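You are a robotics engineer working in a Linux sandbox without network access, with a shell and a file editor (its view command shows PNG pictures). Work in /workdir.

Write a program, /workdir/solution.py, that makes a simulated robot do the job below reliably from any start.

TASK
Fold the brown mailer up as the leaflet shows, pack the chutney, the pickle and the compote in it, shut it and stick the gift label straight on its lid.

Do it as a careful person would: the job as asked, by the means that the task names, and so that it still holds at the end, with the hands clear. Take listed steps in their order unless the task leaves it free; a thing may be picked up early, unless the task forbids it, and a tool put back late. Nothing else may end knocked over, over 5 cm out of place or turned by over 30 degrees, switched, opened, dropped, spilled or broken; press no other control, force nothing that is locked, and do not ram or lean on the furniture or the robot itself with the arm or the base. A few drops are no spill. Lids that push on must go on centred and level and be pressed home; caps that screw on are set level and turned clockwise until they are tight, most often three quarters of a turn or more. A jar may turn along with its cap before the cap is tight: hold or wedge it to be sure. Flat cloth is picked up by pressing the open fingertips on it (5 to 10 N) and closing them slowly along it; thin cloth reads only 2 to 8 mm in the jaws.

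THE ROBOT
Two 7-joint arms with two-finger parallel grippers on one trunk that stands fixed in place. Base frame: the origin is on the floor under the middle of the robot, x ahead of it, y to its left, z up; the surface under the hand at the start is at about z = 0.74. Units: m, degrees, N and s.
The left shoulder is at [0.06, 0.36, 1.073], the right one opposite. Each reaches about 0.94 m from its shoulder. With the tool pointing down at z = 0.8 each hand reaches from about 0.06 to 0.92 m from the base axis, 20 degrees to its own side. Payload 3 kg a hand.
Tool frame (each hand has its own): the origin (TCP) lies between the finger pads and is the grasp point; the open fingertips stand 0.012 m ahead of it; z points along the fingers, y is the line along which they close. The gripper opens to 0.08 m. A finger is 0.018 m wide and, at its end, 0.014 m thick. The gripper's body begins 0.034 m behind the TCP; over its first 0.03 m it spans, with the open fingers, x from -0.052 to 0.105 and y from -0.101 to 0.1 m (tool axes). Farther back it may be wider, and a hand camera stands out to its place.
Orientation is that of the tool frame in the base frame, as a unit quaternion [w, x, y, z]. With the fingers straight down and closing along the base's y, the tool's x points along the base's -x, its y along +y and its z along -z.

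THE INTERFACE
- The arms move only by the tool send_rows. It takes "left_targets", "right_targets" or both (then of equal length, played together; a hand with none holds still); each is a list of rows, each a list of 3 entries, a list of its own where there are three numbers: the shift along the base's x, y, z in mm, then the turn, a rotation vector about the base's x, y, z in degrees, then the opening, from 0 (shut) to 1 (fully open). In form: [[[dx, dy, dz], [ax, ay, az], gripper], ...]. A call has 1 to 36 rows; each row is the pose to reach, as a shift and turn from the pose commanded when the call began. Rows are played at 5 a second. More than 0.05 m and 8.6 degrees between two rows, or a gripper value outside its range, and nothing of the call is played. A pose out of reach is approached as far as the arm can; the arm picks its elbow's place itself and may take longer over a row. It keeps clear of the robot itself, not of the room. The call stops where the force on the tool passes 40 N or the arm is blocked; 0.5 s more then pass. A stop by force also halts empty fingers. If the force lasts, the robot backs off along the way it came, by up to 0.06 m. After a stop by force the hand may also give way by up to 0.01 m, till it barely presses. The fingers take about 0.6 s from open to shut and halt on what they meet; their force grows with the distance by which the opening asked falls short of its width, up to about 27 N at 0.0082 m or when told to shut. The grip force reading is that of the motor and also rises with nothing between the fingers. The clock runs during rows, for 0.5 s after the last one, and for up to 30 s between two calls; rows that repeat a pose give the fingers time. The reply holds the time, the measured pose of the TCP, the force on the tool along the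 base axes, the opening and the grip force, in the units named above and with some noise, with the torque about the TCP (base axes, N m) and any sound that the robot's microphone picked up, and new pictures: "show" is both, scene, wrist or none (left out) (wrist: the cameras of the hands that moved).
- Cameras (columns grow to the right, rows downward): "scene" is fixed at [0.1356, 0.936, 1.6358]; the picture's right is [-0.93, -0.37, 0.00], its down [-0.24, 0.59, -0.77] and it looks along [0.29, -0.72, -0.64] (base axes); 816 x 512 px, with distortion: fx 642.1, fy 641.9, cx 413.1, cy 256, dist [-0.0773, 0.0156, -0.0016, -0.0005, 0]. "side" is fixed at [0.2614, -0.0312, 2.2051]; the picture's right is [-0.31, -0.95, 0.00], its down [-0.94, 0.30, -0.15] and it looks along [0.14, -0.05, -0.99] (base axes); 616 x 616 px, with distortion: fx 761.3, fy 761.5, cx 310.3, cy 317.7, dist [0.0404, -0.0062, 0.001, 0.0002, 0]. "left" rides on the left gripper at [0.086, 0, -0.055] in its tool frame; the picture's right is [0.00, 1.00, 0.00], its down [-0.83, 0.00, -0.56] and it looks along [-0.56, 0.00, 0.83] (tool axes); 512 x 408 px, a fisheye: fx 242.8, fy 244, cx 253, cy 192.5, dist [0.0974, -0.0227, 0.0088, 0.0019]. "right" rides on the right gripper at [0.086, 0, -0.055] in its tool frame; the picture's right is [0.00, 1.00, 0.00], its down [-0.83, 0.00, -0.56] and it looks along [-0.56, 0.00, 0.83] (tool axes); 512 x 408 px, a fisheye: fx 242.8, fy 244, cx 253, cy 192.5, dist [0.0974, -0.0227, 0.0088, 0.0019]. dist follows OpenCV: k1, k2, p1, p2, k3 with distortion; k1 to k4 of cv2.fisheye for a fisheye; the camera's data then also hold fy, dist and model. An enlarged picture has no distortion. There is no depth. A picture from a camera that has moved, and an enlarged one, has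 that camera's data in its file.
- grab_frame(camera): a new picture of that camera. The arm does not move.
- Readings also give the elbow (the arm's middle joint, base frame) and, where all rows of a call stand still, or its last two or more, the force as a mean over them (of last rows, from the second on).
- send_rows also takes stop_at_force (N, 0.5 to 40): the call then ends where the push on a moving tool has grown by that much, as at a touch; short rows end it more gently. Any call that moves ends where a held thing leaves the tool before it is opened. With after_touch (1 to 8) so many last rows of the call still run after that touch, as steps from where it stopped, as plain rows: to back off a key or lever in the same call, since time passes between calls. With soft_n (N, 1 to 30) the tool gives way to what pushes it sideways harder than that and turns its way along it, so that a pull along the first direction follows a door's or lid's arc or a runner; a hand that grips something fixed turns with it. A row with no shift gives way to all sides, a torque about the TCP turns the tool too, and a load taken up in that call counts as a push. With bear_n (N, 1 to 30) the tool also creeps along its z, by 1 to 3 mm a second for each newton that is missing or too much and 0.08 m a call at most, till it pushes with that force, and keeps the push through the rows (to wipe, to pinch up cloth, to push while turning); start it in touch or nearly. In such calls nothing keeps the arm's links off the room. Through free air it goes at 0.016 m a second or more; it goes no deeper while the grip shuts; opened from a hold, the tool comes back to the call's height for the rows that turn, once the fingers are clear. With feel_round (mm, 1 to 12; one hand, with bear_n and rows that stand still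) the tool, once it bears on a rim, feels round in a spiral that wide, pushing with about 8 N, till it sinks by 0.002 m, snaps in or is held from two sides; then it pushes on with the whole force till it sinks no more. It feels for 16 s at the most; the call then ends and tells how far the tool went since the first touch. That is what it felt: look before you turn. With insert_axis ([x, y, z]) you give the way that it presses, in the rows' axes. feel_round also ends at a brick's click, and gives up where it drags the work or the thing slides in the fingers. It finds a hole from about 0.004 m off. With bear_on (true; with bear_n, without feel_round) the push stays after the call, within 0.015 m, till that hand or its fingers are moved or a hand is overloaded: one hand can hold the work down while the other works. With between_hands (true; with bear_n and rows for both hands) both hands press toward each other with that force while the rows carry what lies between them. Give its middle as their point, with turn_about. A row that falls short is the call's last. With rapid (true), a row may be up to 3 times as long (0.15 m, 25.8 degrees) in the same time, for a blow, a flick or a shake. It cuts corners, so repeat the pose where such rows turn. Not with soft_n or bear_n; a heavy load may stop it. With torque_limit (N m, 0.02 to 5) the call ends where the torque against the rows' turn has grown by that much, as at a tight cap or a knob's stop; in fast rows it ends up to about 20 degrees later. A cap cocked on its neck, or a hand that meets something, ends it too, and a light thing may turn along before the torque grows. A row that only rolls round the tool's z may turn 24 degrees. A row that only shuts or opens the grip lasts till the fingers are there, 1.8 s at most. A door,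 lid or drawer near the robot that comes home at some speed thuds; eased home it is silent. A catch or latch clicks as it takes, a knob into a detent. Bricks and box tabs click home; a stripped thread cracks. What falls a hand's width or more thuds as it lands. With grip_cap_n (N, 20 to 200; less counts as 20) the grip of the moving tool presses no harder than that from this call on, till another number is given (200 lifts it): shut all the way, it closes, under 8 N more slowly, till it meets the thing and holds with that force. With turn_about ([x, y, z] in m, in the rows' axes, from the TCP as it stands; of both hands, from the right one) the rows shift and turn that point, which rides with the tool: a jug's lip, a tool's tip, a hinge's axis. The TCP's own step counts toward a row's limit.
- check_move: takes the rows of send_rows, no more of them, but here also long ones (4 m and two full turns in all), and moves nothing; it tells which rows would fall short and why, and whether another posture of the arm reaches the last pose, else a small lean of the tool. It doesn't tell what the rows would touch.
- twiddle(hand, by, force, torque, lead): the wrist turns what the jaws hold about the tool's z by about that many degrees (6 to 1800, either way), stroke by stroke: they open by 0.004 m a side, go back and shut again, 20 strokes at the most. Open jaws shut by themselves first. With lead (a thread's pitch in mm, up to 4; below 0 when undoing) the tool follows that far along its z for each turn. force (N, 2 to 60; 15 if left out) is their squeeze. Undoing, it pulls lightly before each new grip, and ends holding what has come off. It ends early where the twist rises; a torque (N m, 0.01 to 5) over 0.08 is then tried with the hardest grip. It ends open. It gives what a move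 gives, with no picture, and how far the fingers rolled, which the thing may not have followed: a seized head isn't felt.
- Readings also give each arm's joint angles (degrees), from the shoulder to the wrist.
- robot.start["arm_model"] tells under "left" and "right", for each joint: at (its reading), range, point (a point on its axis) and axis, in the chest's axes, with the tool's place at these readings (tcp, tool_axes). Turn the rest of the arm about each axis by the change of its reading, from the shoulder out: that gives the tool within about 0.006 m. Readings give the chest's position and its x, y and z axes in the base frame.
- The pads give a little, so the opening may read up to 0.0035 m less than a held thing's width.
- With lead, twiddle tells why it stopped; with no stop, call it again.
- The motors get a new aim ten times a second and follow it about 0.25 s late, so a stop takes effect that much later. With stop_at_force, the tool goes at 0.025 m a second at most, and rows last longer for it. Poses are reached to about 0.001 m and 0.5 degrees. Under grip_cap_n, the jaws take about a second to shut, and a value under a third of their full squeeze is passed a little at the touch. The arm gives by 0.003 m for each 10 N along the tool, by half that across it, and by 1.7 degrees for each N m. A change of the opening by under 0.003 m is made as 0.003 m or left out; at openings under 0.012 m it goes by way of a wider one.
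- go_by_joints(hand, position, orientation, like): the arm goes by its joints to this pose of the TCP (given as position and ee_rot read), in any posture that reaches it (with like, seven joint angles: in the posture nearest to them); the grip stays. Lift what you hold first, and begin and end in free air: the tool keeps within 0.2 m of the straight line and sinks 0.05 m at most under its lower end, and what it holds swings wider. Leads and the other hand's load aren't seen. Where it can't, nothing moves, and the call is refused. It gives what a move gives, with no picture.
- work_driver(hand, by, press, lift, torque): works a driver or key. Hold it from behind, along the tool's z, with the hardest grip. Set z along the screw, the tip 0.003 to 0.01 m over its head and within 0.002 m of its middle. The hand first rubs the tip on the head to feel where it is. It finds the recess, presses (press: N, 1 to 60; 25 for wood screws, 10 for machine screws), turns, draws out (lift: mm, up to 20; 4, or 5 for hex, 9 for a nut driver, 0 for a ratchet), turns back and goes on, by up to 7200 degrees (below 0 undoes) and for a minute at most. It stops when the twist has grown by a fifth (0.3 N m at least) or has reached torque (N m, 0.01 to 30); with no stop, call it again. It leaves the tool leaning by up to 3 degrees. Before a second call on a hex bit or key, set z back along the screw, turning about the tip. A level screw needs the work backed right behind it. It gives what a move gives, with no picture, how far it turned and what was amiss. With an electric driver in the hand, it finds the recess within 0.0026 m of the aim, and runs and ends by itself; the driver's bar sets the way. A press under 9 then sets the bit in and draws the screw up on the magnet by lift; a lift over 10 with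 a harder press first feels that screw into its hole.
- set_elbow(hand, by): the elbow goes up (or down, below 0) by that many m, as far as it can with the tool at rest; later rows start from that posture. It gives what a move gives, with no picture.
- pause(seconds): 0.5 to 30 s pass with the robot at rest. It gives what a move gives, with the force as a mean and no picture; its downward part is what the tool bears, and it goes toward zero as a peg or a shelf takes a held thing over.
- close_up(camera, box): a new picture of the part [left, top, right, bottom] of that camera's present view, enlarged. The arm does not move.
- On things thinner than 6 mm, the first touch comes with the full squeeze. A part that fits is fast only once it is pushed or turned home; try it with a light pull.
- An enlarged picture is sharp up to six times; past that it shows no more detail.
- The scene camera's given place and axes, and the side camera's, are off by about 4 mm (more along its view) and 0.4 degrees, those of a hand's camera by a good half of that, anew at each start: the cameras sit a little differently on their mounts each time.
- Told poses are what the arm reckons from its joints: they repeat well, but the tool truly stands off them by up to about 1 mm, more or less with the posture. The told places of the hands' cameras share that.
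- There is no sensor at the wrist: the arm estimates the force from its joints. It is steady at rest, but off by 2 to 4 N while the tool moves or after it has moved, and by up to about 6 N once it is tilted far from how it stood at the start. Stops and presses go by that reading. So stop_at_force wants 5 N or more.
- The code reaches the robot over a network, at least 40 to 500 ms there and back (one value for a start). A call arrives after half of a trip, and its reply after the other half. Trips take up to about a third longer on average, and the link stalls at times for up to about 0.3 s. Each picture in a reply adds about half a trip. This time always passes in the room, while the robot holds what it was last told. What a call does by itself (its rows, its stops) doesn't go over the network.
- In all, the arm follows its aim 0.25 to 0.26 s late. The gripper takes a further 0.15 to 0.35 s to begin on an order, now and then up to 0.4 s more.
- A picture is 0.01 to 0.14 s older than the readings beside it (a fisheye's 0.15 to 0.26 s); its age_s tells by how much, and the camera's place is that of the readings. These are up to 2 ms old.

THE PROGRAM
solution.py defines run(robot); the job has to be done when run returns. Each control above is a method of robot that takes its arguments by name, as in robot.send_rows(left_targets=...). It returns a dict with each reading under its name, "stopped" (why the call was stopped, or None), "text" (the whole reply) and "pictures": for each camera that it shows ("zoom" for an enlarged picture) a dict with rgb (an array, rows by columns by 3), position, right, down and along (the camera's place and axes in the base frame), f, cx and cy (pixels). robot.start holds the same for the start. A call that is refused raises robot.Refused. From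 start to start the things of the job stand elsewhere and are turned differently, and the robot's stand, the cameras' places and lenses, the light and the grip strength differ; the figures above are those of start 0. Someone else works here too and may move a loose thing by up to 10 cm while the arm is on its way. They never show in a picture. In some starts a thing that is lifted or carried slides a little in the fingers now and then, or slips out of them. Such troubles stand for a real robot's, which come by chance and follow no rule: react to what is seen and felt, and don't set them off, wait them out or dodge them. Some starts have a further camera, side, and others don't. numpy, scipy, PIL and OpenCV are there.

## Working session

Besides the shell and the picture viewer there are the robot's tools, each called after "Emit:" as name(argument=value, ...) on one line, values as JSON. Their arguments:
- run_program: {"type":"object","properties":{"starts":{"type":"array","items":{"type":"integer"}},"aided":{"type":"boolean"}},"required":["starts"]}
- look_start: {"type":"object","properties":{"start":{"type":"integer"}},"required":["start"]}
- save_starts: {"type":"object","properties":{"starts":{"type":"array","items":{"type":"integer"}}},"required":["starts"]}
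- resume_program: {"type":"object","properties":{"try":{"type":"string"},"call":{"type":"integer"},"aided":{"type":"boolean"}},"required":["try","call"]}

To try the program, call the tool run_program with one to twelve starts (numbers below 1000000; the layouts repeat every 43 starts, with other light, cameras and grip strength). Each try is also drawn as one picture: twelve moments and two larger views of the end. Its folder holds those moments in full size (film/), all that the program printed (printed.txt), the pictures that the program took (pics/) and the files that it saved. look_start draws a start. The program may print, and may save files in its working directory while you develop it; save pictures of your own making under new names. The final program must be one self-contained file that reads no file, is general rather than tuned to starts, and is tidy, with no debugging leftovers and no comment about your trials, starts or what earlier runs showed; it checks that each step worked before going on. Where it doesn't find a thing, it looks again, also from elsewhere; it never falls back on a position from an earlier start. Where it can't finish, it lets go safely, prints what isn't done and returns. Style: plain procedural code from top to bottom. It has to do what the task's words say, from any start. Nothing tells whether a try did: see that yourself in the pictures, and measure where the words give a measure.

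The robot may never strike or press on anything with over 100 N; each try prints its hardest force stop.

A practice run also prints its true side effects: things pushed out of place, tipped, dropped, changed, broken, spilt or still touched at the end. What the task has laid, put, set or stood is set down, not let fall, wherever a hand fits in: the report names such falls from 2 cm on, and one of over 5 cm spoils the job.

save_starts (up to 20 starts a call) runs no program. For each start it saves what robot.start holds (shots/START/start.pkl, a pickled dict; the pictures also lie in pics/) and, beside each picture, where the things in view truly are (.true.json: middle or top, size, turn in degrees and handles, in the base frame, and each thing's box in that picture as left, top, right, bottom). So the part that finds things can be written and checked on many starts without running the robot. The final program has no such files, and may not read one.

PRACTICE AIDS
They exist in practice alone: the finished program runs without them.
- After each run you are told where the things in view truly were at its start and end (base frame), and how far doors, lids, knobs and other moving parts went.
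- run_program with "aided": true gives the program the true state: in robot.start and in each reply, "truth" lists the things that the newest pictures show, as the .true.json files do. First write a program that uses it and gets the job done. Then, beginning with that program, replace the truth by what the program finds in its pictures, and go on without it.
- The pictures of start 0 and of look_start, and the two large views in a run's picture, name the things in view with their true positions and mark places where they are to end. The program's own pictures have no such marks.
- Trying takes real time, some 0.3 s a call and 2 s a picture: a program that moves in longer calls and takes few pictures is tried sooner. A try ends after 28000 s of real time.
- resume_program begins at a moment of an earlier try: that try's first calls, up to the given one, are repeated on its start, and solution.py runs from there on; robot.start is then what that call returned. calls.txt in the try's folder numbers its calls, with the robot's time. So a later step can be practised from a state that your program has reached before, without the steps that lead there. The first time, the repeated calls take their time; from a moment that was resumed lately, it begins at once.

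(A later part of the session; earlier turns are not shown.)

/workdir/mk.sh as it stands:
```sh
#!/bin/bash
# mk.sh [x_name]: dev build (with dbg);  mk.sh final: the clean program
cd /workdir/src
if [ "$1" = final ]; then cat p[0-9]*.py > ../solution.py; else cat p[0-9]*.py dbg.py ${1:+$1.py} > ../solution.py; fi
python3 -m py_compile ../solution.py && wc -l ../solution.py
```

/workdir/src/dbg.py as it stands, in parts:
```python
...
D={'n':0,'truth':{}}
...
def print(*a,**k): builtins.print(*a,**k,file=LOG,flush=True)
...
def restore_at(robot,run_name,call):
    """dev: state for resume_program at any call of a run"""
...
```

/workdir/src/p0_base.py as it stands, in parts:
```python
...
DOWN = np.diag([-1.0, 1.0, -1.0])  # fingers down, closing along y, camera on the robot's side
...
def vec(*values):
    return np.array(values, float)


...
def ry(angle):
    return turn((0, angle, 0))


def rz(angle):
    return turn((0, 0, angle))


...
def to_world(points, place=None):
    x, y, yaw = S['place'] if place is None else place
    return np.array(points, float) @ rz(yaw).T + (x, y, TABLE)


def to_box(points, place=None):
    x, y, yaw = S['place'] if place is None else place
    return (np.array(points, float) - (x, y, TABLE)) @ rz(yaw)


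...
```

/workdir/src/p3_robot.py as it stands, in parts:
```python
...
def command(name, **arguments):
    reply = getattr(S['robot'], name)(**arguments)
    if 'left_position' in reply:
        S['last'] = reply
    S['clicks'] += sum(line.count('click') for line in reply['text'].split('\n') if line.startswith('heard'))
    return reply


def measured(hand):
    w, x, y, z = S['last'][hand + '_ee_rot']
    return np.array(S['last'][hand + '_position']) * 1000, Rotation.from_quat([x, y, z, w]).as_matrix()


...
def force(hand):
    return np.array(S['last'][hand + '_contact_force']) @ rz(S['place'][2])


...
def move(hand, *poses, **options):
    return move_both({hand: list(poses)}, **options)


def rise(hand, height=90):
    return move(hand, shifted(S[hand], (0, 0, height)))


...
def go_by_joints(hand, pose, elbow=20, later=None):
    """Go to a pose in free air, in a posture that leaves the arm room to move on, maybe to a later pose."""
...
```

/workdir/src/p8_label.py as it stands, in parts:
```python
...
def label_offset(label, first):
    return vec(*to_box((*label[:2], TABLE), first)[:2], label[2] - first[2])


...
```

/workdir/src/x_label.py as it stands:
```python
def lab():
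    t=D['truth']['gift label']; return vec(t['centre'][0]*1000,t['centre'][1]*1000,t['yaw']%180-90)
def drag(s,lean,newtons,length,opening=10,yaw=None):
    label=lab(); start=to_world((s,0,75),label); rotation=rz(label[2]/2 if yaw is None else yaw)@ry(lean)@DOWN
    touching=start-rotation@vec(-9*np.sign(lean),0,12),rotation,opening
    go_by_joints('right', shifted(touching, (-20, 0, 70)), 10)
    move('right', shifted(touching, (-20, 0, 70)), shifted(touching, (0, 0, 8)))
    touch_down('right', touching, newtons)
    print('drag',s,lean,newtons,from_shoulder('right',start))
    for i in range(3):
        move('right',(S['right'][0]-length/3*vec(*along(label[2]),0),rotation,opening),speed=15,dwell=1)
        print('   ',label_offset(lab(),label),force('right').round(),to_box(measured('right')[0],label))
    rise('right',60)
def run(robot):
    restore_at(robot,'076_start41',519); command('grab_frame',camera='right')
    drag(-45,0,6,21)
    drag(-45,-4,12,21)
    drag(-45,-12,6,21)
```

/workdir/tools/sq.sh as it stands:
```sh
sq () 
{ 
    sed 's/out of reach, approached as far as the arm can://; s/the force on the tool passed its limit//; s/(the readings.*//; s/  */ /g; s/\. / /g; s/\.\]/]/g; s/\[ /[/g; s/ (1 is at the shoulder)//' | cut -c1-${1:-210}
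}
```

```bash
cd /workdir && python3 - <<'E'
s=open('/workdir/src/x_label.py').read()
s=s[:s.index('def run(')]+'''def run(robot):
    restore_at(robot,'076_start41',519); command('grab_frame',camera='right')
    drag(-25,-15,22,24)
    label=lab(); rotation=rz(label[2]/2)@ry(-38)@DOWN
    def at(s,z): return to_world((s,0,z),label)-rotation@vec(9,0,12),rotation,0
    go_by_joints('right',at(20,140),10); move('right',at(20,140),at(75,95),at(72,68))
    for s in (62,56,50,44,38):
        move('right',at(s,68),speed=15,dwell=1)
        t=D['truth']['gift label']
        print('   ',s,label_offset(lab(),label),t['foot_top_z'],force('right').round(),to_box(measured('right')[0]+measured('right')[1]@vec(9,0,12),label))
    cv2.imwrite('w.png',command('grab_frame',camera='right')['pictures']['right']['rgb'][:,:,::-1])
    rise('right',60)
'''
open('/workdir/src/x_label.py','w').write(s)
E
./mk.sh x_label
```

```text
1615 ../solution.py
```

Emit:
resume_program(try="076_start41", call=519, aided=true)

```text
start 41: the program ran to its end; ended at 901 s after 21 calls; force stops 0; side effects: none; picture: runs/086_start41/film.png
truly, at the start (base frame, m): brown mailer middle [0.555, -0.159, 0.741], turned -110.0 degrees; chutney middle [0.719, 0.181, 0.762], turned 1.0 degrees; brown mailer inside top [0.558, -0.161, 0.743], turned -110.0 degrees; pickle middle [0.49, 0.252, 0.762], turned -149.0 degrees; compote middle [0.627, 0.17, 0.762], turned -162.0 degrees; gift label middle [0.829, -0.473, 0.815], turned -125.0 degrees; brown mailer right outer wall middle [0.505, -0.293, 0.741], turned to 0.0 degrees (shut 90.0, open 0.0); brown mailer right wall top middle [0.492, -0.329, 0.741], turned to 0.0 degrees (shut 90.0, open 0.0); brown mailer right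 inner wall middle [0.479, -0.364, 0.741], turned to 0.0 degrees (shut 90.0, open 0.0); brown mailer right back ear middle [0.601, -0.321, 0.741], turned to 0.0 degrees (shut 90.0, open 0.0); brown mailer right front ear middle [0.414, -0.251, 0.741], turned to -0.0 degrees (shut 90.0, open 0.0); brown mailer back wall middle [0.649, -0.195, 0.741], turned to -0.0 degrees (shut 90.0, open 0.0); brown mailer right lid wing middle [0.701, -0.345, 0.741], turned to 0.0 degrees (shut 90.0, open 0.0); brown mailer front wall middle [0.46, -0.124, 0.741], turned to 0.0 degrees (shut 90.0, open 0.0); brown mailer lid middle [0.742, -0.229, 0.741], turned to -0.0 degrees (shut 90.0, open 0.0); brown mailer left front ear middle [0.508, 0.002, 0.741], turned to -0.0 degrees (shut 90.0, open 0.0)
truly, at the end (base frame, m): brown mailer middle [0.486, 0.03, 0.741], turned -90.0 degrees; gift label middle [0.89, -0.517, 0.815], turned -122.0 degrees; label feeder middle [0.86, -0.494, 0.777], turned -128.0 degrees; brown mailer left wall top middle [0.487, 0.135, 0.811], turned to 84.2 degrees (shut 90.0, open 0.0); brown mailer left outer wall middle [0.487, 0.138, 0.776], turned to 89.6 degrees (shut 90.0, open 0.0); brown mailer left inner wall middle [0.487, 0.131, 0.777], turned to 95.2 degrees (shut 90.0, open 0.0); brown mailer left lid wing middle [0.487, 0.125, 0.782], turned to 94.2 degrees (shut 90.0, open 0.0); brown mailer lid middle [0.486, 0.03, 0.808], turned to 90.9 degrees (shut 90.0, open 0.0); brown mailer back wall middle [0.552, 0.029, 0.776], turned to 91.1 degrees (shut 90.0, open 0.0); brown mailer tuck flap middle [0.422, 0.03, 0.775], turned to 88.7 degrees (shut 90.0, open 0.0); brown mailer front wall middle [0.419, 0.03, 0.776], turned to 89.3 degrees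 (shut 90.0, open 0.0); leaflet middle [1.064, -0.229, 0.873], turned -89.0 degrees; brown mailer right lid wing middle [0.485, -0.062, 0.783], turned to 103.2 degrees (shut 90.0, open 0.0); brown mailer right wall top middle [0.485, -0.076, 0.811], turned to 86.1 degrees (shut 90.0, open 0.0); brown mailer right inner wall middle [0.485, -0.072, 0.777], turned to 93.2 degrees (shut 90.0, open 0.0); brown mailer right outer wall middle [0.485, -0.079, 0.776], turned to 89.6 degrees (shut 90.0, open 0.0)
truly, parts that move: brown mailer right outer wall turns from 90 (shut) to 0 (open) degrees: 0 at the start, 0 to 89.6 on the way, 89.6 at the end; brown mailer right wall top turns from 90 (shut) to 0 (open) degrees: 0 at the start, 0 to 86.1 on the way, 86.1 at the end; brown mailer right inner wall turns from 90 (shut) to 0 (open) degrees: 0 at the start, 0 to 93.2 on the way, 93.2 at the end; brown mailer right back ear turns from 90 (shut) to 0 (open) degrees: 0 at the start, 0 to 0 on the way, 0 at the end; brown mailer right front ear turns from 90 (shut) to 0 (open) degrees: -0 at the start, -0 to -0 on the way, -0 at the end; brown mailer back wall turns from 90 (shut) to 0 (open) degrees: -0 at the start, -0 to 91.1 on the way, 91.1 at the end; brown mailer right lid wing turns from 90 (shut) to 0 (open) degrees: 0 at the start, 0 to 103.2 on the way, 103.2 at the end; brown mailer front wall turns from 90 (shut) to 0 (open) degrees: 0 at the start, 0 to 89.3 on the way, 89.3 at the end
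```

```bash
cd /workdir; . tools/sq.sh; cat $(ls -d runs/* | tail -1)/log.txt | sq 200 | sed 's/ [lr][a-z]*=[0-9/-]*//g' | head -50
```

```text
drag -25 -15 22 824.9451439439495
 [-1.4 0.3 0 ] [9 -3 16] [-22.3 1.7 90 ]
 [-2.2 -0.3 1 ] [8 -3 17] [-30.7 2 89.6]
 [-3.6 0 1 ] [8 -4 18] [-38.5 2 89.9]
 SHORT 533 right hand row 4 (row 4: the arm is stretched; short by 0.01 m and 0.0 degrees)
 mv 533 r[478.4 -575.2 106.9] g0.0 F[1 1 0]
 62 [0.8 0.5 0 ] [0.814, 0.816] [10 -2 13] [61.2 -0.9 77.8]
 56 [0 0 0] [0.814, 0.816] [5 0 12] [55.7 -0.8 77.7]
 50 [0 0 0] [0.814, 0.816] [8 -3 13] [50.8 -1.3 77.7]
 44 [0 0 0] [0.814, 0.816] [5 -4 13] [44.8 -1.1 77.5]
 38 [0 0 0] [0.814, 0.816] [9 -3 12] [39.9 -1.4 77.8]
```

```bash
cd /workdir && python3 - <<'E'
s=open('/workdir/src/x_label.py').read()
s=s[:s.index('def run(')]+'''def run(robot):
    restore_at(robot,'076_start41',519); command('grab_frame',camera='right')
    label=lab(); rotation=rz(label[2])@ry(-25)@DOWN
    def at(s,y,z): return to_world((s,y,z),label)-rotation@vec(0,0,12),rotation,0
    go_by_joints('right',at(10,62,140),10); move('right',at(10,62,140),at(40,62,95),at(40,62,70))
    for y in (56,52,48,44,40,36):
        move('right',at(40,y,70),speed=15,dwell=1)
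        t=D['truth']['gift label']
        print('   ',y,label_offset(lab(),label),t['foot_top_z'],force('right').round(),to_box(measured('right')[0]+measured('right')[1]@vec(0,0,12),label))
    cv2.imwrite('w.png',command('grab_frame',camera='right')['pictures']['right']['rgb'][:,:,::-1])
    move('right',at(40,62,70),at(40,62,120))
    print(D['truth']['gift label'])
'''
open('/workdir/src/x_label.py','w').write(s)
E
./mk.sh x_label
```

```text
1615 ../solution.py
```

Emit:
resume_program(try="076_start41", call=519, aided=true)

```text
start 41: the program ran to its end; ended at 884 s after 12 calls; force stops 0; side effects: none; picture: runs/087_start41/film.png
truly, at the start (base frame, m): brown mailer middle [0.555, -0.159, 0.741], turned -110.0 degrees; chutney middle [0.719, 0.181, 0.762], turned 1.0 degrees; brown mailer inside top [0.558, -0.161, 0.743], turned -110.0 degrees; pickle middle [0.49, 0.252, 0.762], turned -149.0 degrees; compote middle [0.627, 0.17, 0.762], turned -162.0 degrees; gift label middle [0.829, -0.473, 0.815], turned -125.0 degrees; brown mailer right outer wall middle [0.505, -0.293, 0.741], turned to 0.0 degrees (shut 90.0, open 0.0); brown mailer right wall top middle [0.492, -0.329, 0.741], turned to 0.0 degrees (shut 90.0, open 0.0); brown mailer right inner wall middle [0.479, -0.364, 0.741], turned to 0.0 degrees (shut 90.0, open 0.0); brown mailer right back ear middle [0.601, -0.321, 0.741], turned to 0.0 degrees (shut 90.0, open 0.0); brown mailer right front ear middle [0.414, -0.251, 0.741], turned to -0.0 degrees (shut 90.0, open 0.0); brown mailer back wall middle [0.649, -0.195, 0.741], turned to -0.0 degrees (shut 90.0, open 0.0); brown mailer right lid wing middle [0.701, -0.345, 0.741], turned to 0.0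 degrees (shut 90.0, open 0.0); brown mailer front wall middle [0.46, -0.124, 0.741], turned to 0.0 degrees (shut 90.0, open 0.0); brown mailer lid middle [0.742, -0.229, 0.741], turned to -0.0 degrees (shut 90.0, open 0.0); brown mailer left front ear middle [0.508, 0.002, 0.741], turned to -0.0 degrees (shut 90.0, open 0.0)
truly, at the end (base frame, m): brown mailer middle [0.486, 0.03, 0.741], turned -90.0 degrees; gift label middle [0.893, -0.519, 0.814], turned -123.0 degrees; label feeder middle [0.86, -0.494, 0.777], turned -128.0 degrees; brown mailer left wall top middle [0.487, 0.135, 0.811], turned to 84.2 degrees (shut 90.0, open 0.0); brown mailer left outer wall middle [0.487, 0.138, 0.776], turned to 89.6 degrees (shut 90.0, open 0.0); brown mailer left inner wall middle [0.487, 0.131, 0.777], turned to 95.2 degrees (shut 90.0, open 0.0); brown mailer left lid wing middle [0.487, 0.125, 0.782], turned to 94.2 degrees (shut 90.0, open 0.0); brown mailer lid middle [0.486, 0.03, 0.808], turned to 90.9 degrees (shut 90.0, open 0.0); leaflet middle [1.064, -0.229, 0.873], turned -89.0 degrees; brown mailer back wall middle [0.552, 0.029, 0.776], turned to 91.1 degrees (shut 90.0, open 0.0); brown mailer tuck flap middle [0.422, 0.03, 0.775], turned to 88.7 degrees (shut 90.0, open 0.0); brown mailer front wall middle [0.419, 0.03, 0.776], turned to 89.3 degrees (shut 90.0, open 0.0); brown mailer right lid wing middle [0.485, -0.062, 0.783], turned to 103.2 degrees (shut 90.0, open 0.0); brown mailer right wall top middle [0.485, -0.076, 0.811], turned to 86.1 degrees (shut 90.0, open 0.0); brown mailer right inner wall middle [0.485, -0.072, 0.777], turned to 93.2 degrees (shut 90.0, open 0.0); brown mailer right outer wall middle [0.485, -0.079, 0.776],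 turned to 89.6 degrees (shut 90.0, open 0.0)
truly, parts that move: brown mailer right outer wall turns from 90 (shut) to 0 (open) degrees: 0 at the start, 0 to 89.6 on the way, 89.6 at the end; brown mailer right wall top turns from 90 (shut) to 0 (open) degrees: 0 at the start, 0 to 86.1 on the way, 86.1 at the end; brown mailer right inner wall turns from 90 (shut) to 0 (open) degrees: 0 at the start, 0 to 93.2 on the way, 93.2 at the end; brown mailer right back ear turns from 90 (shut) to 0 (open) degrees: 0 at the start, 0 to 0 on the way, 0 at the end; brown mailer right front ear turns from 90 (shut) to 0 (open) degrees: -0 at the start, -0 to -0 on the way, -0 at the end; brown mailer back wall turns from 90 (shut) to 0 (open) degrees: -0 at the start, -0 to 91.1 on the way, 91.1 at the end; brown mailer right lid wing turns from 90 (shut) to 0 (open) degrees: 0 at the start, 0 to 103.2 on the way, 103.2 at the end; brown mailer front wall turns from 90 (shut) to 0 (open) degrees: 0 at the start, 0 to 89.3 on the way, 89.3 at the end
```

```bash
cd /workdir; . tools/sq.sh; cat $(ls -d runs/* | tail -1)/log.txt | sq 400 | sed 's/ [lr][a-z]*=[0-9/-]*//g' | head -50
```

```text
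 SHORT 523 right hand row 2 (row 2: the arm is stretched; short by 0.024 m and 0.0 degrees)
 mv 523 r[458.6 -494.5 137.3] g0.0 F[1 -0 0]
 SHORT 524 right hand row 3 (row 3: the arm is stretched; short by 0.004 m and 0.0 degrees)
 mv 524 r[458.4 -495.6 131.6] g0.0 F[1 0 -0]
 56 [0 0 0] [0.812, 0.816] [1 0 -0] [11.2 60.2 131.6]
 SHORT 525 right hand row 3 (row 3: the arm is stretched; short by 0.004 m and 0.0 degrees)
 mv 525 r[458 -497.2 126.9] g0.0 F[-1 1 1]
 52 [0 0 0] [0.812, 0.816] [-1 1 1] [11.7 58.7 126.9]
 SHORT 526 right hand row 3 (row 3: the arm is stretched; short by 0.004 m and 0.0 degrees)
 mv 526 r[456.8 -498.6 121.4] g0.0 F[0 1 1]
 48 [0 0 0] [0.812, 0.816] [0 1 1] [11.5 56.9 121.4]
 SHORT 527 right hand row 3 (row 3: the arm is stretched; short by 0.004 m and 0.0 degrees)
 mv 527 r[457.1 -501.3 116.2] g0.0 F[-0 0 1]
 44 [0 0 0] [0.812, 0.816] [-0 0 1] [13.1 54.7 116.2]
 SHORT 528 right hand row 3 (row 3: the arm is stretched; short by 0.004 m and 0.0 degrees)
 mv 528 r[456.6 -504.1 112.3] g0.0 F[0 2 -1]
 40 [0 0 0] [0.812, 0.816] [0 2 -1] [14.2 52.1 112.3]
 SHORT 529 right hand row 3 (row 3: the arm is stretched; short by 0.004 m and 0.0 degrees)
 mv 529 r[456.1 -507 106.9] g0.0 F[0 0 1]
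 36 [0 0 0] [0.812, 0.816] [0 0 1] [15.3 49.3 106.9]
 SHORT 531 right hand row 1 (row 1: the arm is stretched; short by 0.022 m and 0.0 degrees)
 mv 531 r[456.1 -506.9 106.1] g0.0 F[-0 1 1]
{'name': 'gift label', 'centre': [0.893, -0.519, 0.814], 'size': [0.076, 0.114, 0.0], 'yaw': -123.0, 'tilt': 0, 'foot_top_z': [0.812, 0.816]}
```

```bash
cd /workdir; ls; wc -l src/*.py; cat mk.sh
```

```text
__pycache__
dev
mk.sh
pics
runs
shots
solution.py
src
start0
tools
view
  118 src/dbg.py
   75 src/p0_base.py
   68 src/p1_model.py
  155 src/p2_vision.py
   57 src/p2b_things.py
  239 src/p3_robot.py
  151 src/p4_place.py
  121 src/p5_clear.py
  290 src/p6_fold.py
  185 src/p7_pack.py
  124 src/p8_label.py
    7 src/p9_run.py
   14 src/x_drag.py
   25 src/x_label.py
    4 src/x_latch.py
   18 src/x_survey.py
 1651 total
#!/bin/bash
# mk.sh [x_name]: dev build (with dbg);  mk.sh final: the clean program
cd /workdir/src
if [ "$1" = final ]; then cat p[0-9]*.py > ../solution.py; else cat p[0-9]*.py dbg.py ${1:+$1.py} > ../solution.py; fi
python3 -m py_compile ../solution.py && wc -l ../solution.py
```

```bash
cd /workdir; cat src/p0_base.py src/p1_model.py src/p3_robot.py
```

```text
"""Fold the mailer, pack three jars in it, shut it and stick the gift label on its lid.

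Lengths are in mm and angles in degrees. The box frame has its origin on the table under the
middle of the mailer's base, with x toward the lid and y to the left. A hand's pose is a
tuple (TCP position, rotation matrix, opening) in the robot's base frame.
"""
import re

import cv2
import numpy as np
from scipy.optimize import least_squares
from scipy.spatial.transform import Rotation

TABLE = 740.0
HANDS = ('left', 'right')
SIDE = {'left': 1, 'right': -1}
OTHER = {'left': 'right', 'right': 'left'}
DOWN = np.diag([-1.0, 1.0, -1.0])  # fingers down, closing along y, camera on the robot's side
S = {}  # what the program knows: last readings, commanded poses, the mailer's place and folds


# ---------------------------------------------------------------- geometry

def vec(*values):
    return np.array(values, float)


def sin(angle):
    return np.sin(np.radians(angle))


def cos(angle):
    return np.cos(np.radians(angle))


def along(angle):
    return vec(cos(angle), sin(angle))


def turn(rotation_vector):
    return cv2.Rodrigues(np.radians(np.array(rotation_vector, float)))[0]


def rx(angle):
    return turn((angle, 0, 0))


def ry(angle):
    return turn((0, angle, 0))


def rz(angle):
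    return turn((0, 0, angle))


def turn_between(first, second):
    return np.degrees(Rotation.from_matrix(second @ first.T).as_rotvec())


def to_world(points, place=None):
    x, y, yaw = S['place'] if place is None else place
    return np.array(points, float) @ rz(yaw).T + (x, y, TABLE)


def to_box(points, place=None):
    x, y, yaw = S['place'] if place is None else place
    return (np.array(points, float) - (x, y, TABLE)) @ rz(yaw)


def pose_at(point, rotation=DOWN, opening=0, tip=(0, 0, 12)):
    """The pose that puts the tool's point `tip` on a point of the box frame."""
    rotation = rz(S['place'][2]) @ rotation
    return to_world(point) - rotation @ vec(*tip), rotation, opening


# ---------------------------------------------------------------- the mailer's panels

def mirrored(half):
    return half + [(x, -y) for x, y in half[::-1]]


def cut_panels():
    """Each panel of the flat blank: parent, a point on its crease, outward direction, outline."""
    panels = {
        'base': (None, (0, 0), (1, 0), mirrored([(-66.5, 108.5), (66.5, 108.5)])),
        'back': ('base', (66.5, 0), (1, 0), mirrored([(66.5, 104.5), (135.5, 104.5)])),
        'front': ('base', (-66.5, 0), (-1, 0),
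                  mirrored([(-124, 0), (-127.5, 8), (-135.5, 11.5), (-135.5, 104.5), (-66.5, 104.5)])),
        'lid': ('back', (135.5, 0), (1, 0), mirrored([(135.5, 97), (265.5, 97)])),
        'tuck': ('lid', (265.5, 0), (1, 0),
                 mirrored([(265.5, 92), (307, 92), (317, 89.3), (324.3, 82), (327, 72)])),
    }
    ear = [(70.5, 105), (132, 105), (131.5, 141.5), (117, 167), (70.5, 167)]
    inner = [(64, 184.3), (60.8, 251), (47, 251), (47, 253.5), (22, 253.5), (22, 251)]
    wing = [(258.5, 97), (237, 156.5), (193, 156.5), (164, 138.5), (151, 126.5), (144, 117), (139.5, 106),
            (138.5, 97)]
    for hand, side in SIDE.items():
        for name, parent, crease, outline in (
                ('back ear', 'back', 105, ear),
                ('front ear', 'front', 105, [(-x, y) for x, y in ear]),
                ('outer', 'base', 108.5, [(67.5, 108.5), (67.5, 177.5), (-67.5, 177.5), (-67.5, 108.5)]),
                ('ridge', hand + ' outer', 177.5, [(64, 177.5), (64, 184.3), (-64, 184.3), (-64, 177.5)]),
                ('inner', hand + ' ridge', 184.3, inner + [(-x, y) for x, y in inner[::-1]]),
                ('wing', 'lid', 97, wing)):
            panels[hand + ' ' + name] = (parent, (0, side * crease), (0, side),
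                                         [(x, side * y) for x, y in outline])
    return panels


def outline_marks(panels):
    """Points every few mm round each panel: panel number, place and direction of the edge."""
    marks = []
    for number, panel in enumerate(panels.values()):
        corners = np.array(panel[3], float)
        for a, b in zip(corners, np.roll(corners, -1, 0)):
            length = np.linalg.norm(b - a)
            count = int(np.ceil(length / 4))
            marks += [(number, *(a + (b - a) * (i + 0.5) / count), *(b - a) / length) for i in range(count)]
    marks = np.array(marks)
    return marks[:, 0].astype(int), np.pad(marks[:, 1:3], ((0, 0), (0, 1))), np.pad(marks[:, 3:], ((0, 0), (0, 1)))


PANELS = cut_panels()
MARK_PANEL, MARK_POINT, MARK_DIRECTION = outline_marks(PANELS)


def panel_frames(folds):
    """Rotations and shifts that take each panel from the flat blank to its folded place."""
    frames = {None: (np.eye(3), np.zeros(3))}
    for name, (parent, crease, outward, _) in PANELS.items():
        rotation, shift = frames[parent]
        bend = turn(vec(outward[1], -outward[0], 0) * folds[name])
        pivot = vec(*crease, 1.5)
        frames[name] = rotation @ bend, shift + rotation @ (pivot - bend @ pivot)
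    return [np.array([frames[name][i] for name in PANELS]) for i in (0, 1)]


def folded(points, panel, place, folds):
    """Where points of the flat blank, each on the panel of that number, are in the world."""
    rotations, shifts = panel_frames(folds)
    return to_world(np.einsum('nij,nj->ni', rotations[panel], points) + shifts[panel], place)


# ---------------------------------------------------------------- moving the arms

def command(name, **arguments):
    reply = getattr(S['robot'], name)(**arguments)
    if 'left_position' in reply:
        S['last'] = reply
    S['clicks'] += sum(line.count('click') for line in reply['text'].split('\n') if line.startswith('heard'))
    return reply


def measured(hand):
    w, x, y, z = S['last'][hand + '_ee_rot']
    return np.array(S['last'][hand + '_position']) * 1000, Rotation.from_quat([x, y, z, w]).as_matrix()


def adopt_measured(hand):
    S[hand] = (*measured(hand), S[hand][2])


def force(hand):
    return np.array(S['last'][hand + '_contact_force']) @ rz(S['place'][2])


def gap(hand):
    return S['last'][hand + '_opening'] * 1000


def tip_of(hand, tip=(0, 0, 12)):
    position, rotation = measured(hand)
    return to_box(position + rotation @ vec(*tip))


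def shifted(pose, shift=(0, 0, 0), opening=None):
    """The pose moved along the box's axes, maybe with another opening."""
    return pose[0] + rz(S['place'][2]) @ vec(*shift), pose[1], pose[2] if opening is None else opening


def blend(first, second, part):
    return (first[0] + (second[0] - first[0]) * part, turn(turn_between(first[1], second[1]) * part) @ first[1],
            first[2] + (second[2] - first[2]) * part)


def as_rows(hand, poses):
    return [[(position - S[hand][0]).tolist(), turn_between(S[hand][1], rotation).tolist(),
             float(np.clip(opening / 80, 0, 1))] for position, rotation, opening in poses]


def timed(paths, speed):
    """Each hand's poses at five a second along its path."""
    rows = {hand: [] for hand in paths}
    for legs in zip(*(zip([S[hand]] + path, path) for hand, path in paths.items())):
        seconds = max(max(np.linalg.norm(b[0] - a[0]) / speed, np.linalg.norm(turn_between(a[1], b[1])) / 40)
                      for a, b in legs)
        count = max(int(np.ceil(seconds * 5 - 1e-6)), 1)
        for hand, (a, b) in zip(paths, legs):
            rows[hand] += [blend(a, b, (i + 1) / count) for i in range(count)]
    return rows


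def play(rows):
    """Send the rows. If they are cut short, gives the hand at fault and the rows that are left."""
    while any(rows.values()):
        chunk = {hand: poses[:36] for hand, poses in rows.items()}
        reply = command('send_rows', **{hand + '_targets': as_rows(hand, poses) for hand, poses in chunk.items()})
        S.update({hand: poses[-1] for hand, poses in chunk.items()})
        if reply['stopped']:  # the measured pose then counts as the commanded one, for both hands
            for hand in HANDS:
                adopt_measured(hand)
            stop = re.search(r'row (\d+) \((left|right) hand\)', reply['stopped'])
            row, hand = (int(stop[1]), stop[2]) if stop else (1, next(iter(rows)))
            return hand, {hand: poses[row - 1:] for hand, poses in rows.items()}
        short = re.findall(r'^(left|right).*out of reach', reply['text'], re.MULTILINE)
        for hand in short:
            adopt_measured(hand)
        if short:
            return short[0], {}
        rows = {hand: poses[36:] for hand, poses in rows.items()}
    return None, {}


def move_both(paths, speed=150, dwell=0):
    """Play equally long lists of poses, one list a hand. True unless a moving hand stopped or fell short.

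    A jolt on the hand that rests on the work stops both and slackens its hold; both are then taken up again.
    """
    resting = {hand: S[hand] for hand in HANDS if hand not in paths}
    paths = {hand: path + path[-1:] * dwell for hand, path in paths.items()}
    for _ in range(3):
        at_fault, paths = play(timed(paths, speed))
        for hand, pose in resting.items():
            if np.linalg.norm(S[hand][0] - pose[0]) > 1.5:
                play(timed({hand: [pose]}, 15))
        if at_fault not in resting:
            break
    return at_fault is None


def move(hand, *poses, **options):
    return move_both({hand: list(poses)}, **options)


def rise(hand, height=90):
    return move(hand, shifted(S[hand], (0, 0, height)))


def set_jaws(hand, opening, dwell=3):
    return move(hand, shifted(S[hand], opening=opening), dwell=dwell)


def arm_chain(hand, angles):
    """The TCP's position and rotation, and a point on each joint's axis, for these joint angles."""
    model = S['arm_model'][hand]
    rotation, shift = np.array(S['last']['chest axes']).T, np.array(S['last']['chest position']) * 1000
    joints = []
    for axis, point, change in zip(model['axis'], np.array(model['point']) * 1000, np.array(angles) - model['at']):
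        joints.append(rotation @ point + shift)
        bend = turn(np.array(axis) * change)
        rotation, shift = rotation @ bend, shift + rotation @ (point - bend @ point)
    return rotation @ np.array(model['tcp']) * 1000 + shift, rotation @ np.array(model['tool_axes']).T, joints


def from_shoulder(hand, points):
    """Level distance from the hand's shoulder to points of the world."""
    return np.linalg.norm(np.array(points)[..., :2] - S['shoulder'][hand], axis=-1)


def swivel(hand, joints):
    """How far the elbow is swung outward from the upright plane through shoulder and wrist."""
    line, elbow = joints[5] - joints[1], joints[3] - joints[1]
    level = np.cross((0, 0, 1), line)
    upward = np.cross(line, level) / np.linalg.norm(line)
    return SIDE[hand] * np.degrees(np.arctan2(elbow @ level, elbow @ upward))


def solve_arm(hand, pose, elbow):
    """Joint angles for a pose, clear of their ends and with the elbow swung out by about `elbow`, and their cost."""
    low, high = np.array(S['arm_model'][hand]['range']).T

    def misses(angles):
        position, rotation, joints = arm_chain(hand, angles)
        return np.r_[position - pose[0], 3 * turn_between(pose[1], rotation), 0.1 * (swivel(hand, joints) - elbow),
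                     0.3 * np.maximum(18 - np.minimum(angles - low, high - angles), 0)]

    postures = [least_squares(misses, vec(0, 25, -10 * SIDE[hand], 130, 0, 25, roll), bounds=(low + 2, high - 2),
                              max_nfev=60) for roll in (-135, -45, 45)]
    best = min(postures, key=lambda posture: round(posture.cost, 1))
    return best.x, best.cost


def go_by_joints(hand, pose, elbow=20, later=None):
    """Go to a pose in free air, in a posture that leaves the arm room to move on, maybe to a later pose."""
    x, y, z, w = Rotation.from_matrix(pose[1]).as_quat()
    try:
        command('go_by_joints', hand=hand, position=(pose[0] / 1000).tolist(), orientation=[w, x, y, z],
                like=solve_arm(hand, later or pose, elbow)[0].tolist())
        S[hand] = (pose[0], pose[1], S[hand][2])
    except S['robot'].Refused:
        move(hand, pose)


def in_reach(hand, poses):
    return 'every row is in reach' in command('check_move', **{hand + '_targets': as_rows(hand, poses)})['text']


def look(*hands):
    """Fresh views from the hands' cameras, taken once the arms are at rest."""
    command('pause', seconds=0.5)
    return [make_view(hand, command('grab_frame', camera=hand)['pictures'][hand]) for hand in hands]


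def raise_elbow(hand):
    """Rows can let the elbow sink toward the robot's middle or far out; this brings it back up."""
    if not -20 < swivel(hand, arm_chain(hand, S['last'][hand + '_joint angles'])[2]) < 60:
        command('set_elbow', hand=hand, by=0.3)


def hover(hand, pose, height=140):
    """Go up, then across to above the pose, with the TCP at least this high over the table."""
    position, rotation, opening = S[hand]
    level = max(TABLE + height, pose[0][2])
    above = vec(*pose[0][:2], level), pose[1], pose[2]
    move(hand, (vec(*position[:2], max(level, position[2])), rotation, opening), above, speed=220)
    raise_elbow(hand)
    if np.linalg.norm(S[hand][0] - above[0]) > 35 and not move(hand, above):
        go_by_joints(hand, above)


def press_down(hand, newtons):
    """Lower the hand till it bears on what is under it with this force."""
    for _ in range(6):
        missing = newtons - (force(hand)[2] - S['unloaded'][hand])
        if abs(missing) < 3:
            return
        move(hand, shifted(S[hand], (0, 0, -np.clip(missing / 3.2, -5, 5))), speed=12)


def touch_down(hand, pose, newtons):
    """From just above a surface, bear on it at this pose."""
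    S['unloaded'][hand] = force(hand)[2]
    move(hand, shifted(pose, (0, 0, -newtons / 5)), speed=15)
    press_down(hand, newtons)


def observe(hands, *doubtful):
    """Look at the mailer and update its place and folds; those named may be far from what was expected.

    If the model fits badly, the mailer is searched for, and the first hand looks again from higher up.
    """
    slack = {name: 3 for name, angle in S['folds'].items() if angle > 3}
    slack.update({name: 0.7 for name in S['locked']}, **dict.fromkeys(doubtful, 8))
    expected, fits = (S['place'], S['folds']), []
    for attempt in range(4):
        if attempt > 1:
            rise(hands[0], 40)
        views = look(*hands)
        S['place'], S['folds'] = expected[0], dict(expected[1])
        if attempt % 2:
            S['place'] = search_mailer(views, 120, 30)
        if doubtful:
            S['place'] = fit_mailer(views, slack)[0]
        for name in doubtful:
            S['folds'][name] = scan_fold(views, name)
        place, folds, _, count, share = fit_mailer(views, slack)
        fits.append((share * (count > 25), place, folds))
        if fits[-1][0] > 0.8:
            break
    share, S['place'], S['folds'] = max(fits, key=lambda fit: fit[0])
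    if share < 0.6:
        raise RuntimeError('the mailer is lost from sight')


def start_up(robot):
    S.update(robot=robot, last=robot.start, arm_model=robot.start['arm_model'], place=vec(500, 0, 0),
             folds=dict.fromkeys(PANELS, 0.0), mount={hand: np.zeros(6) for hand in HANDS}, white={},
             unloaded={}, locked=[], clicks=0, carried=None)
    S.update({hand: (*measured(hand), gap(hand)) for hand in HANDS})
    S['shoulder'] = {hand: arm_chain(hand, S['arm_model'][hand]['at'])[2][1][:2] for hand in HANDS}
```

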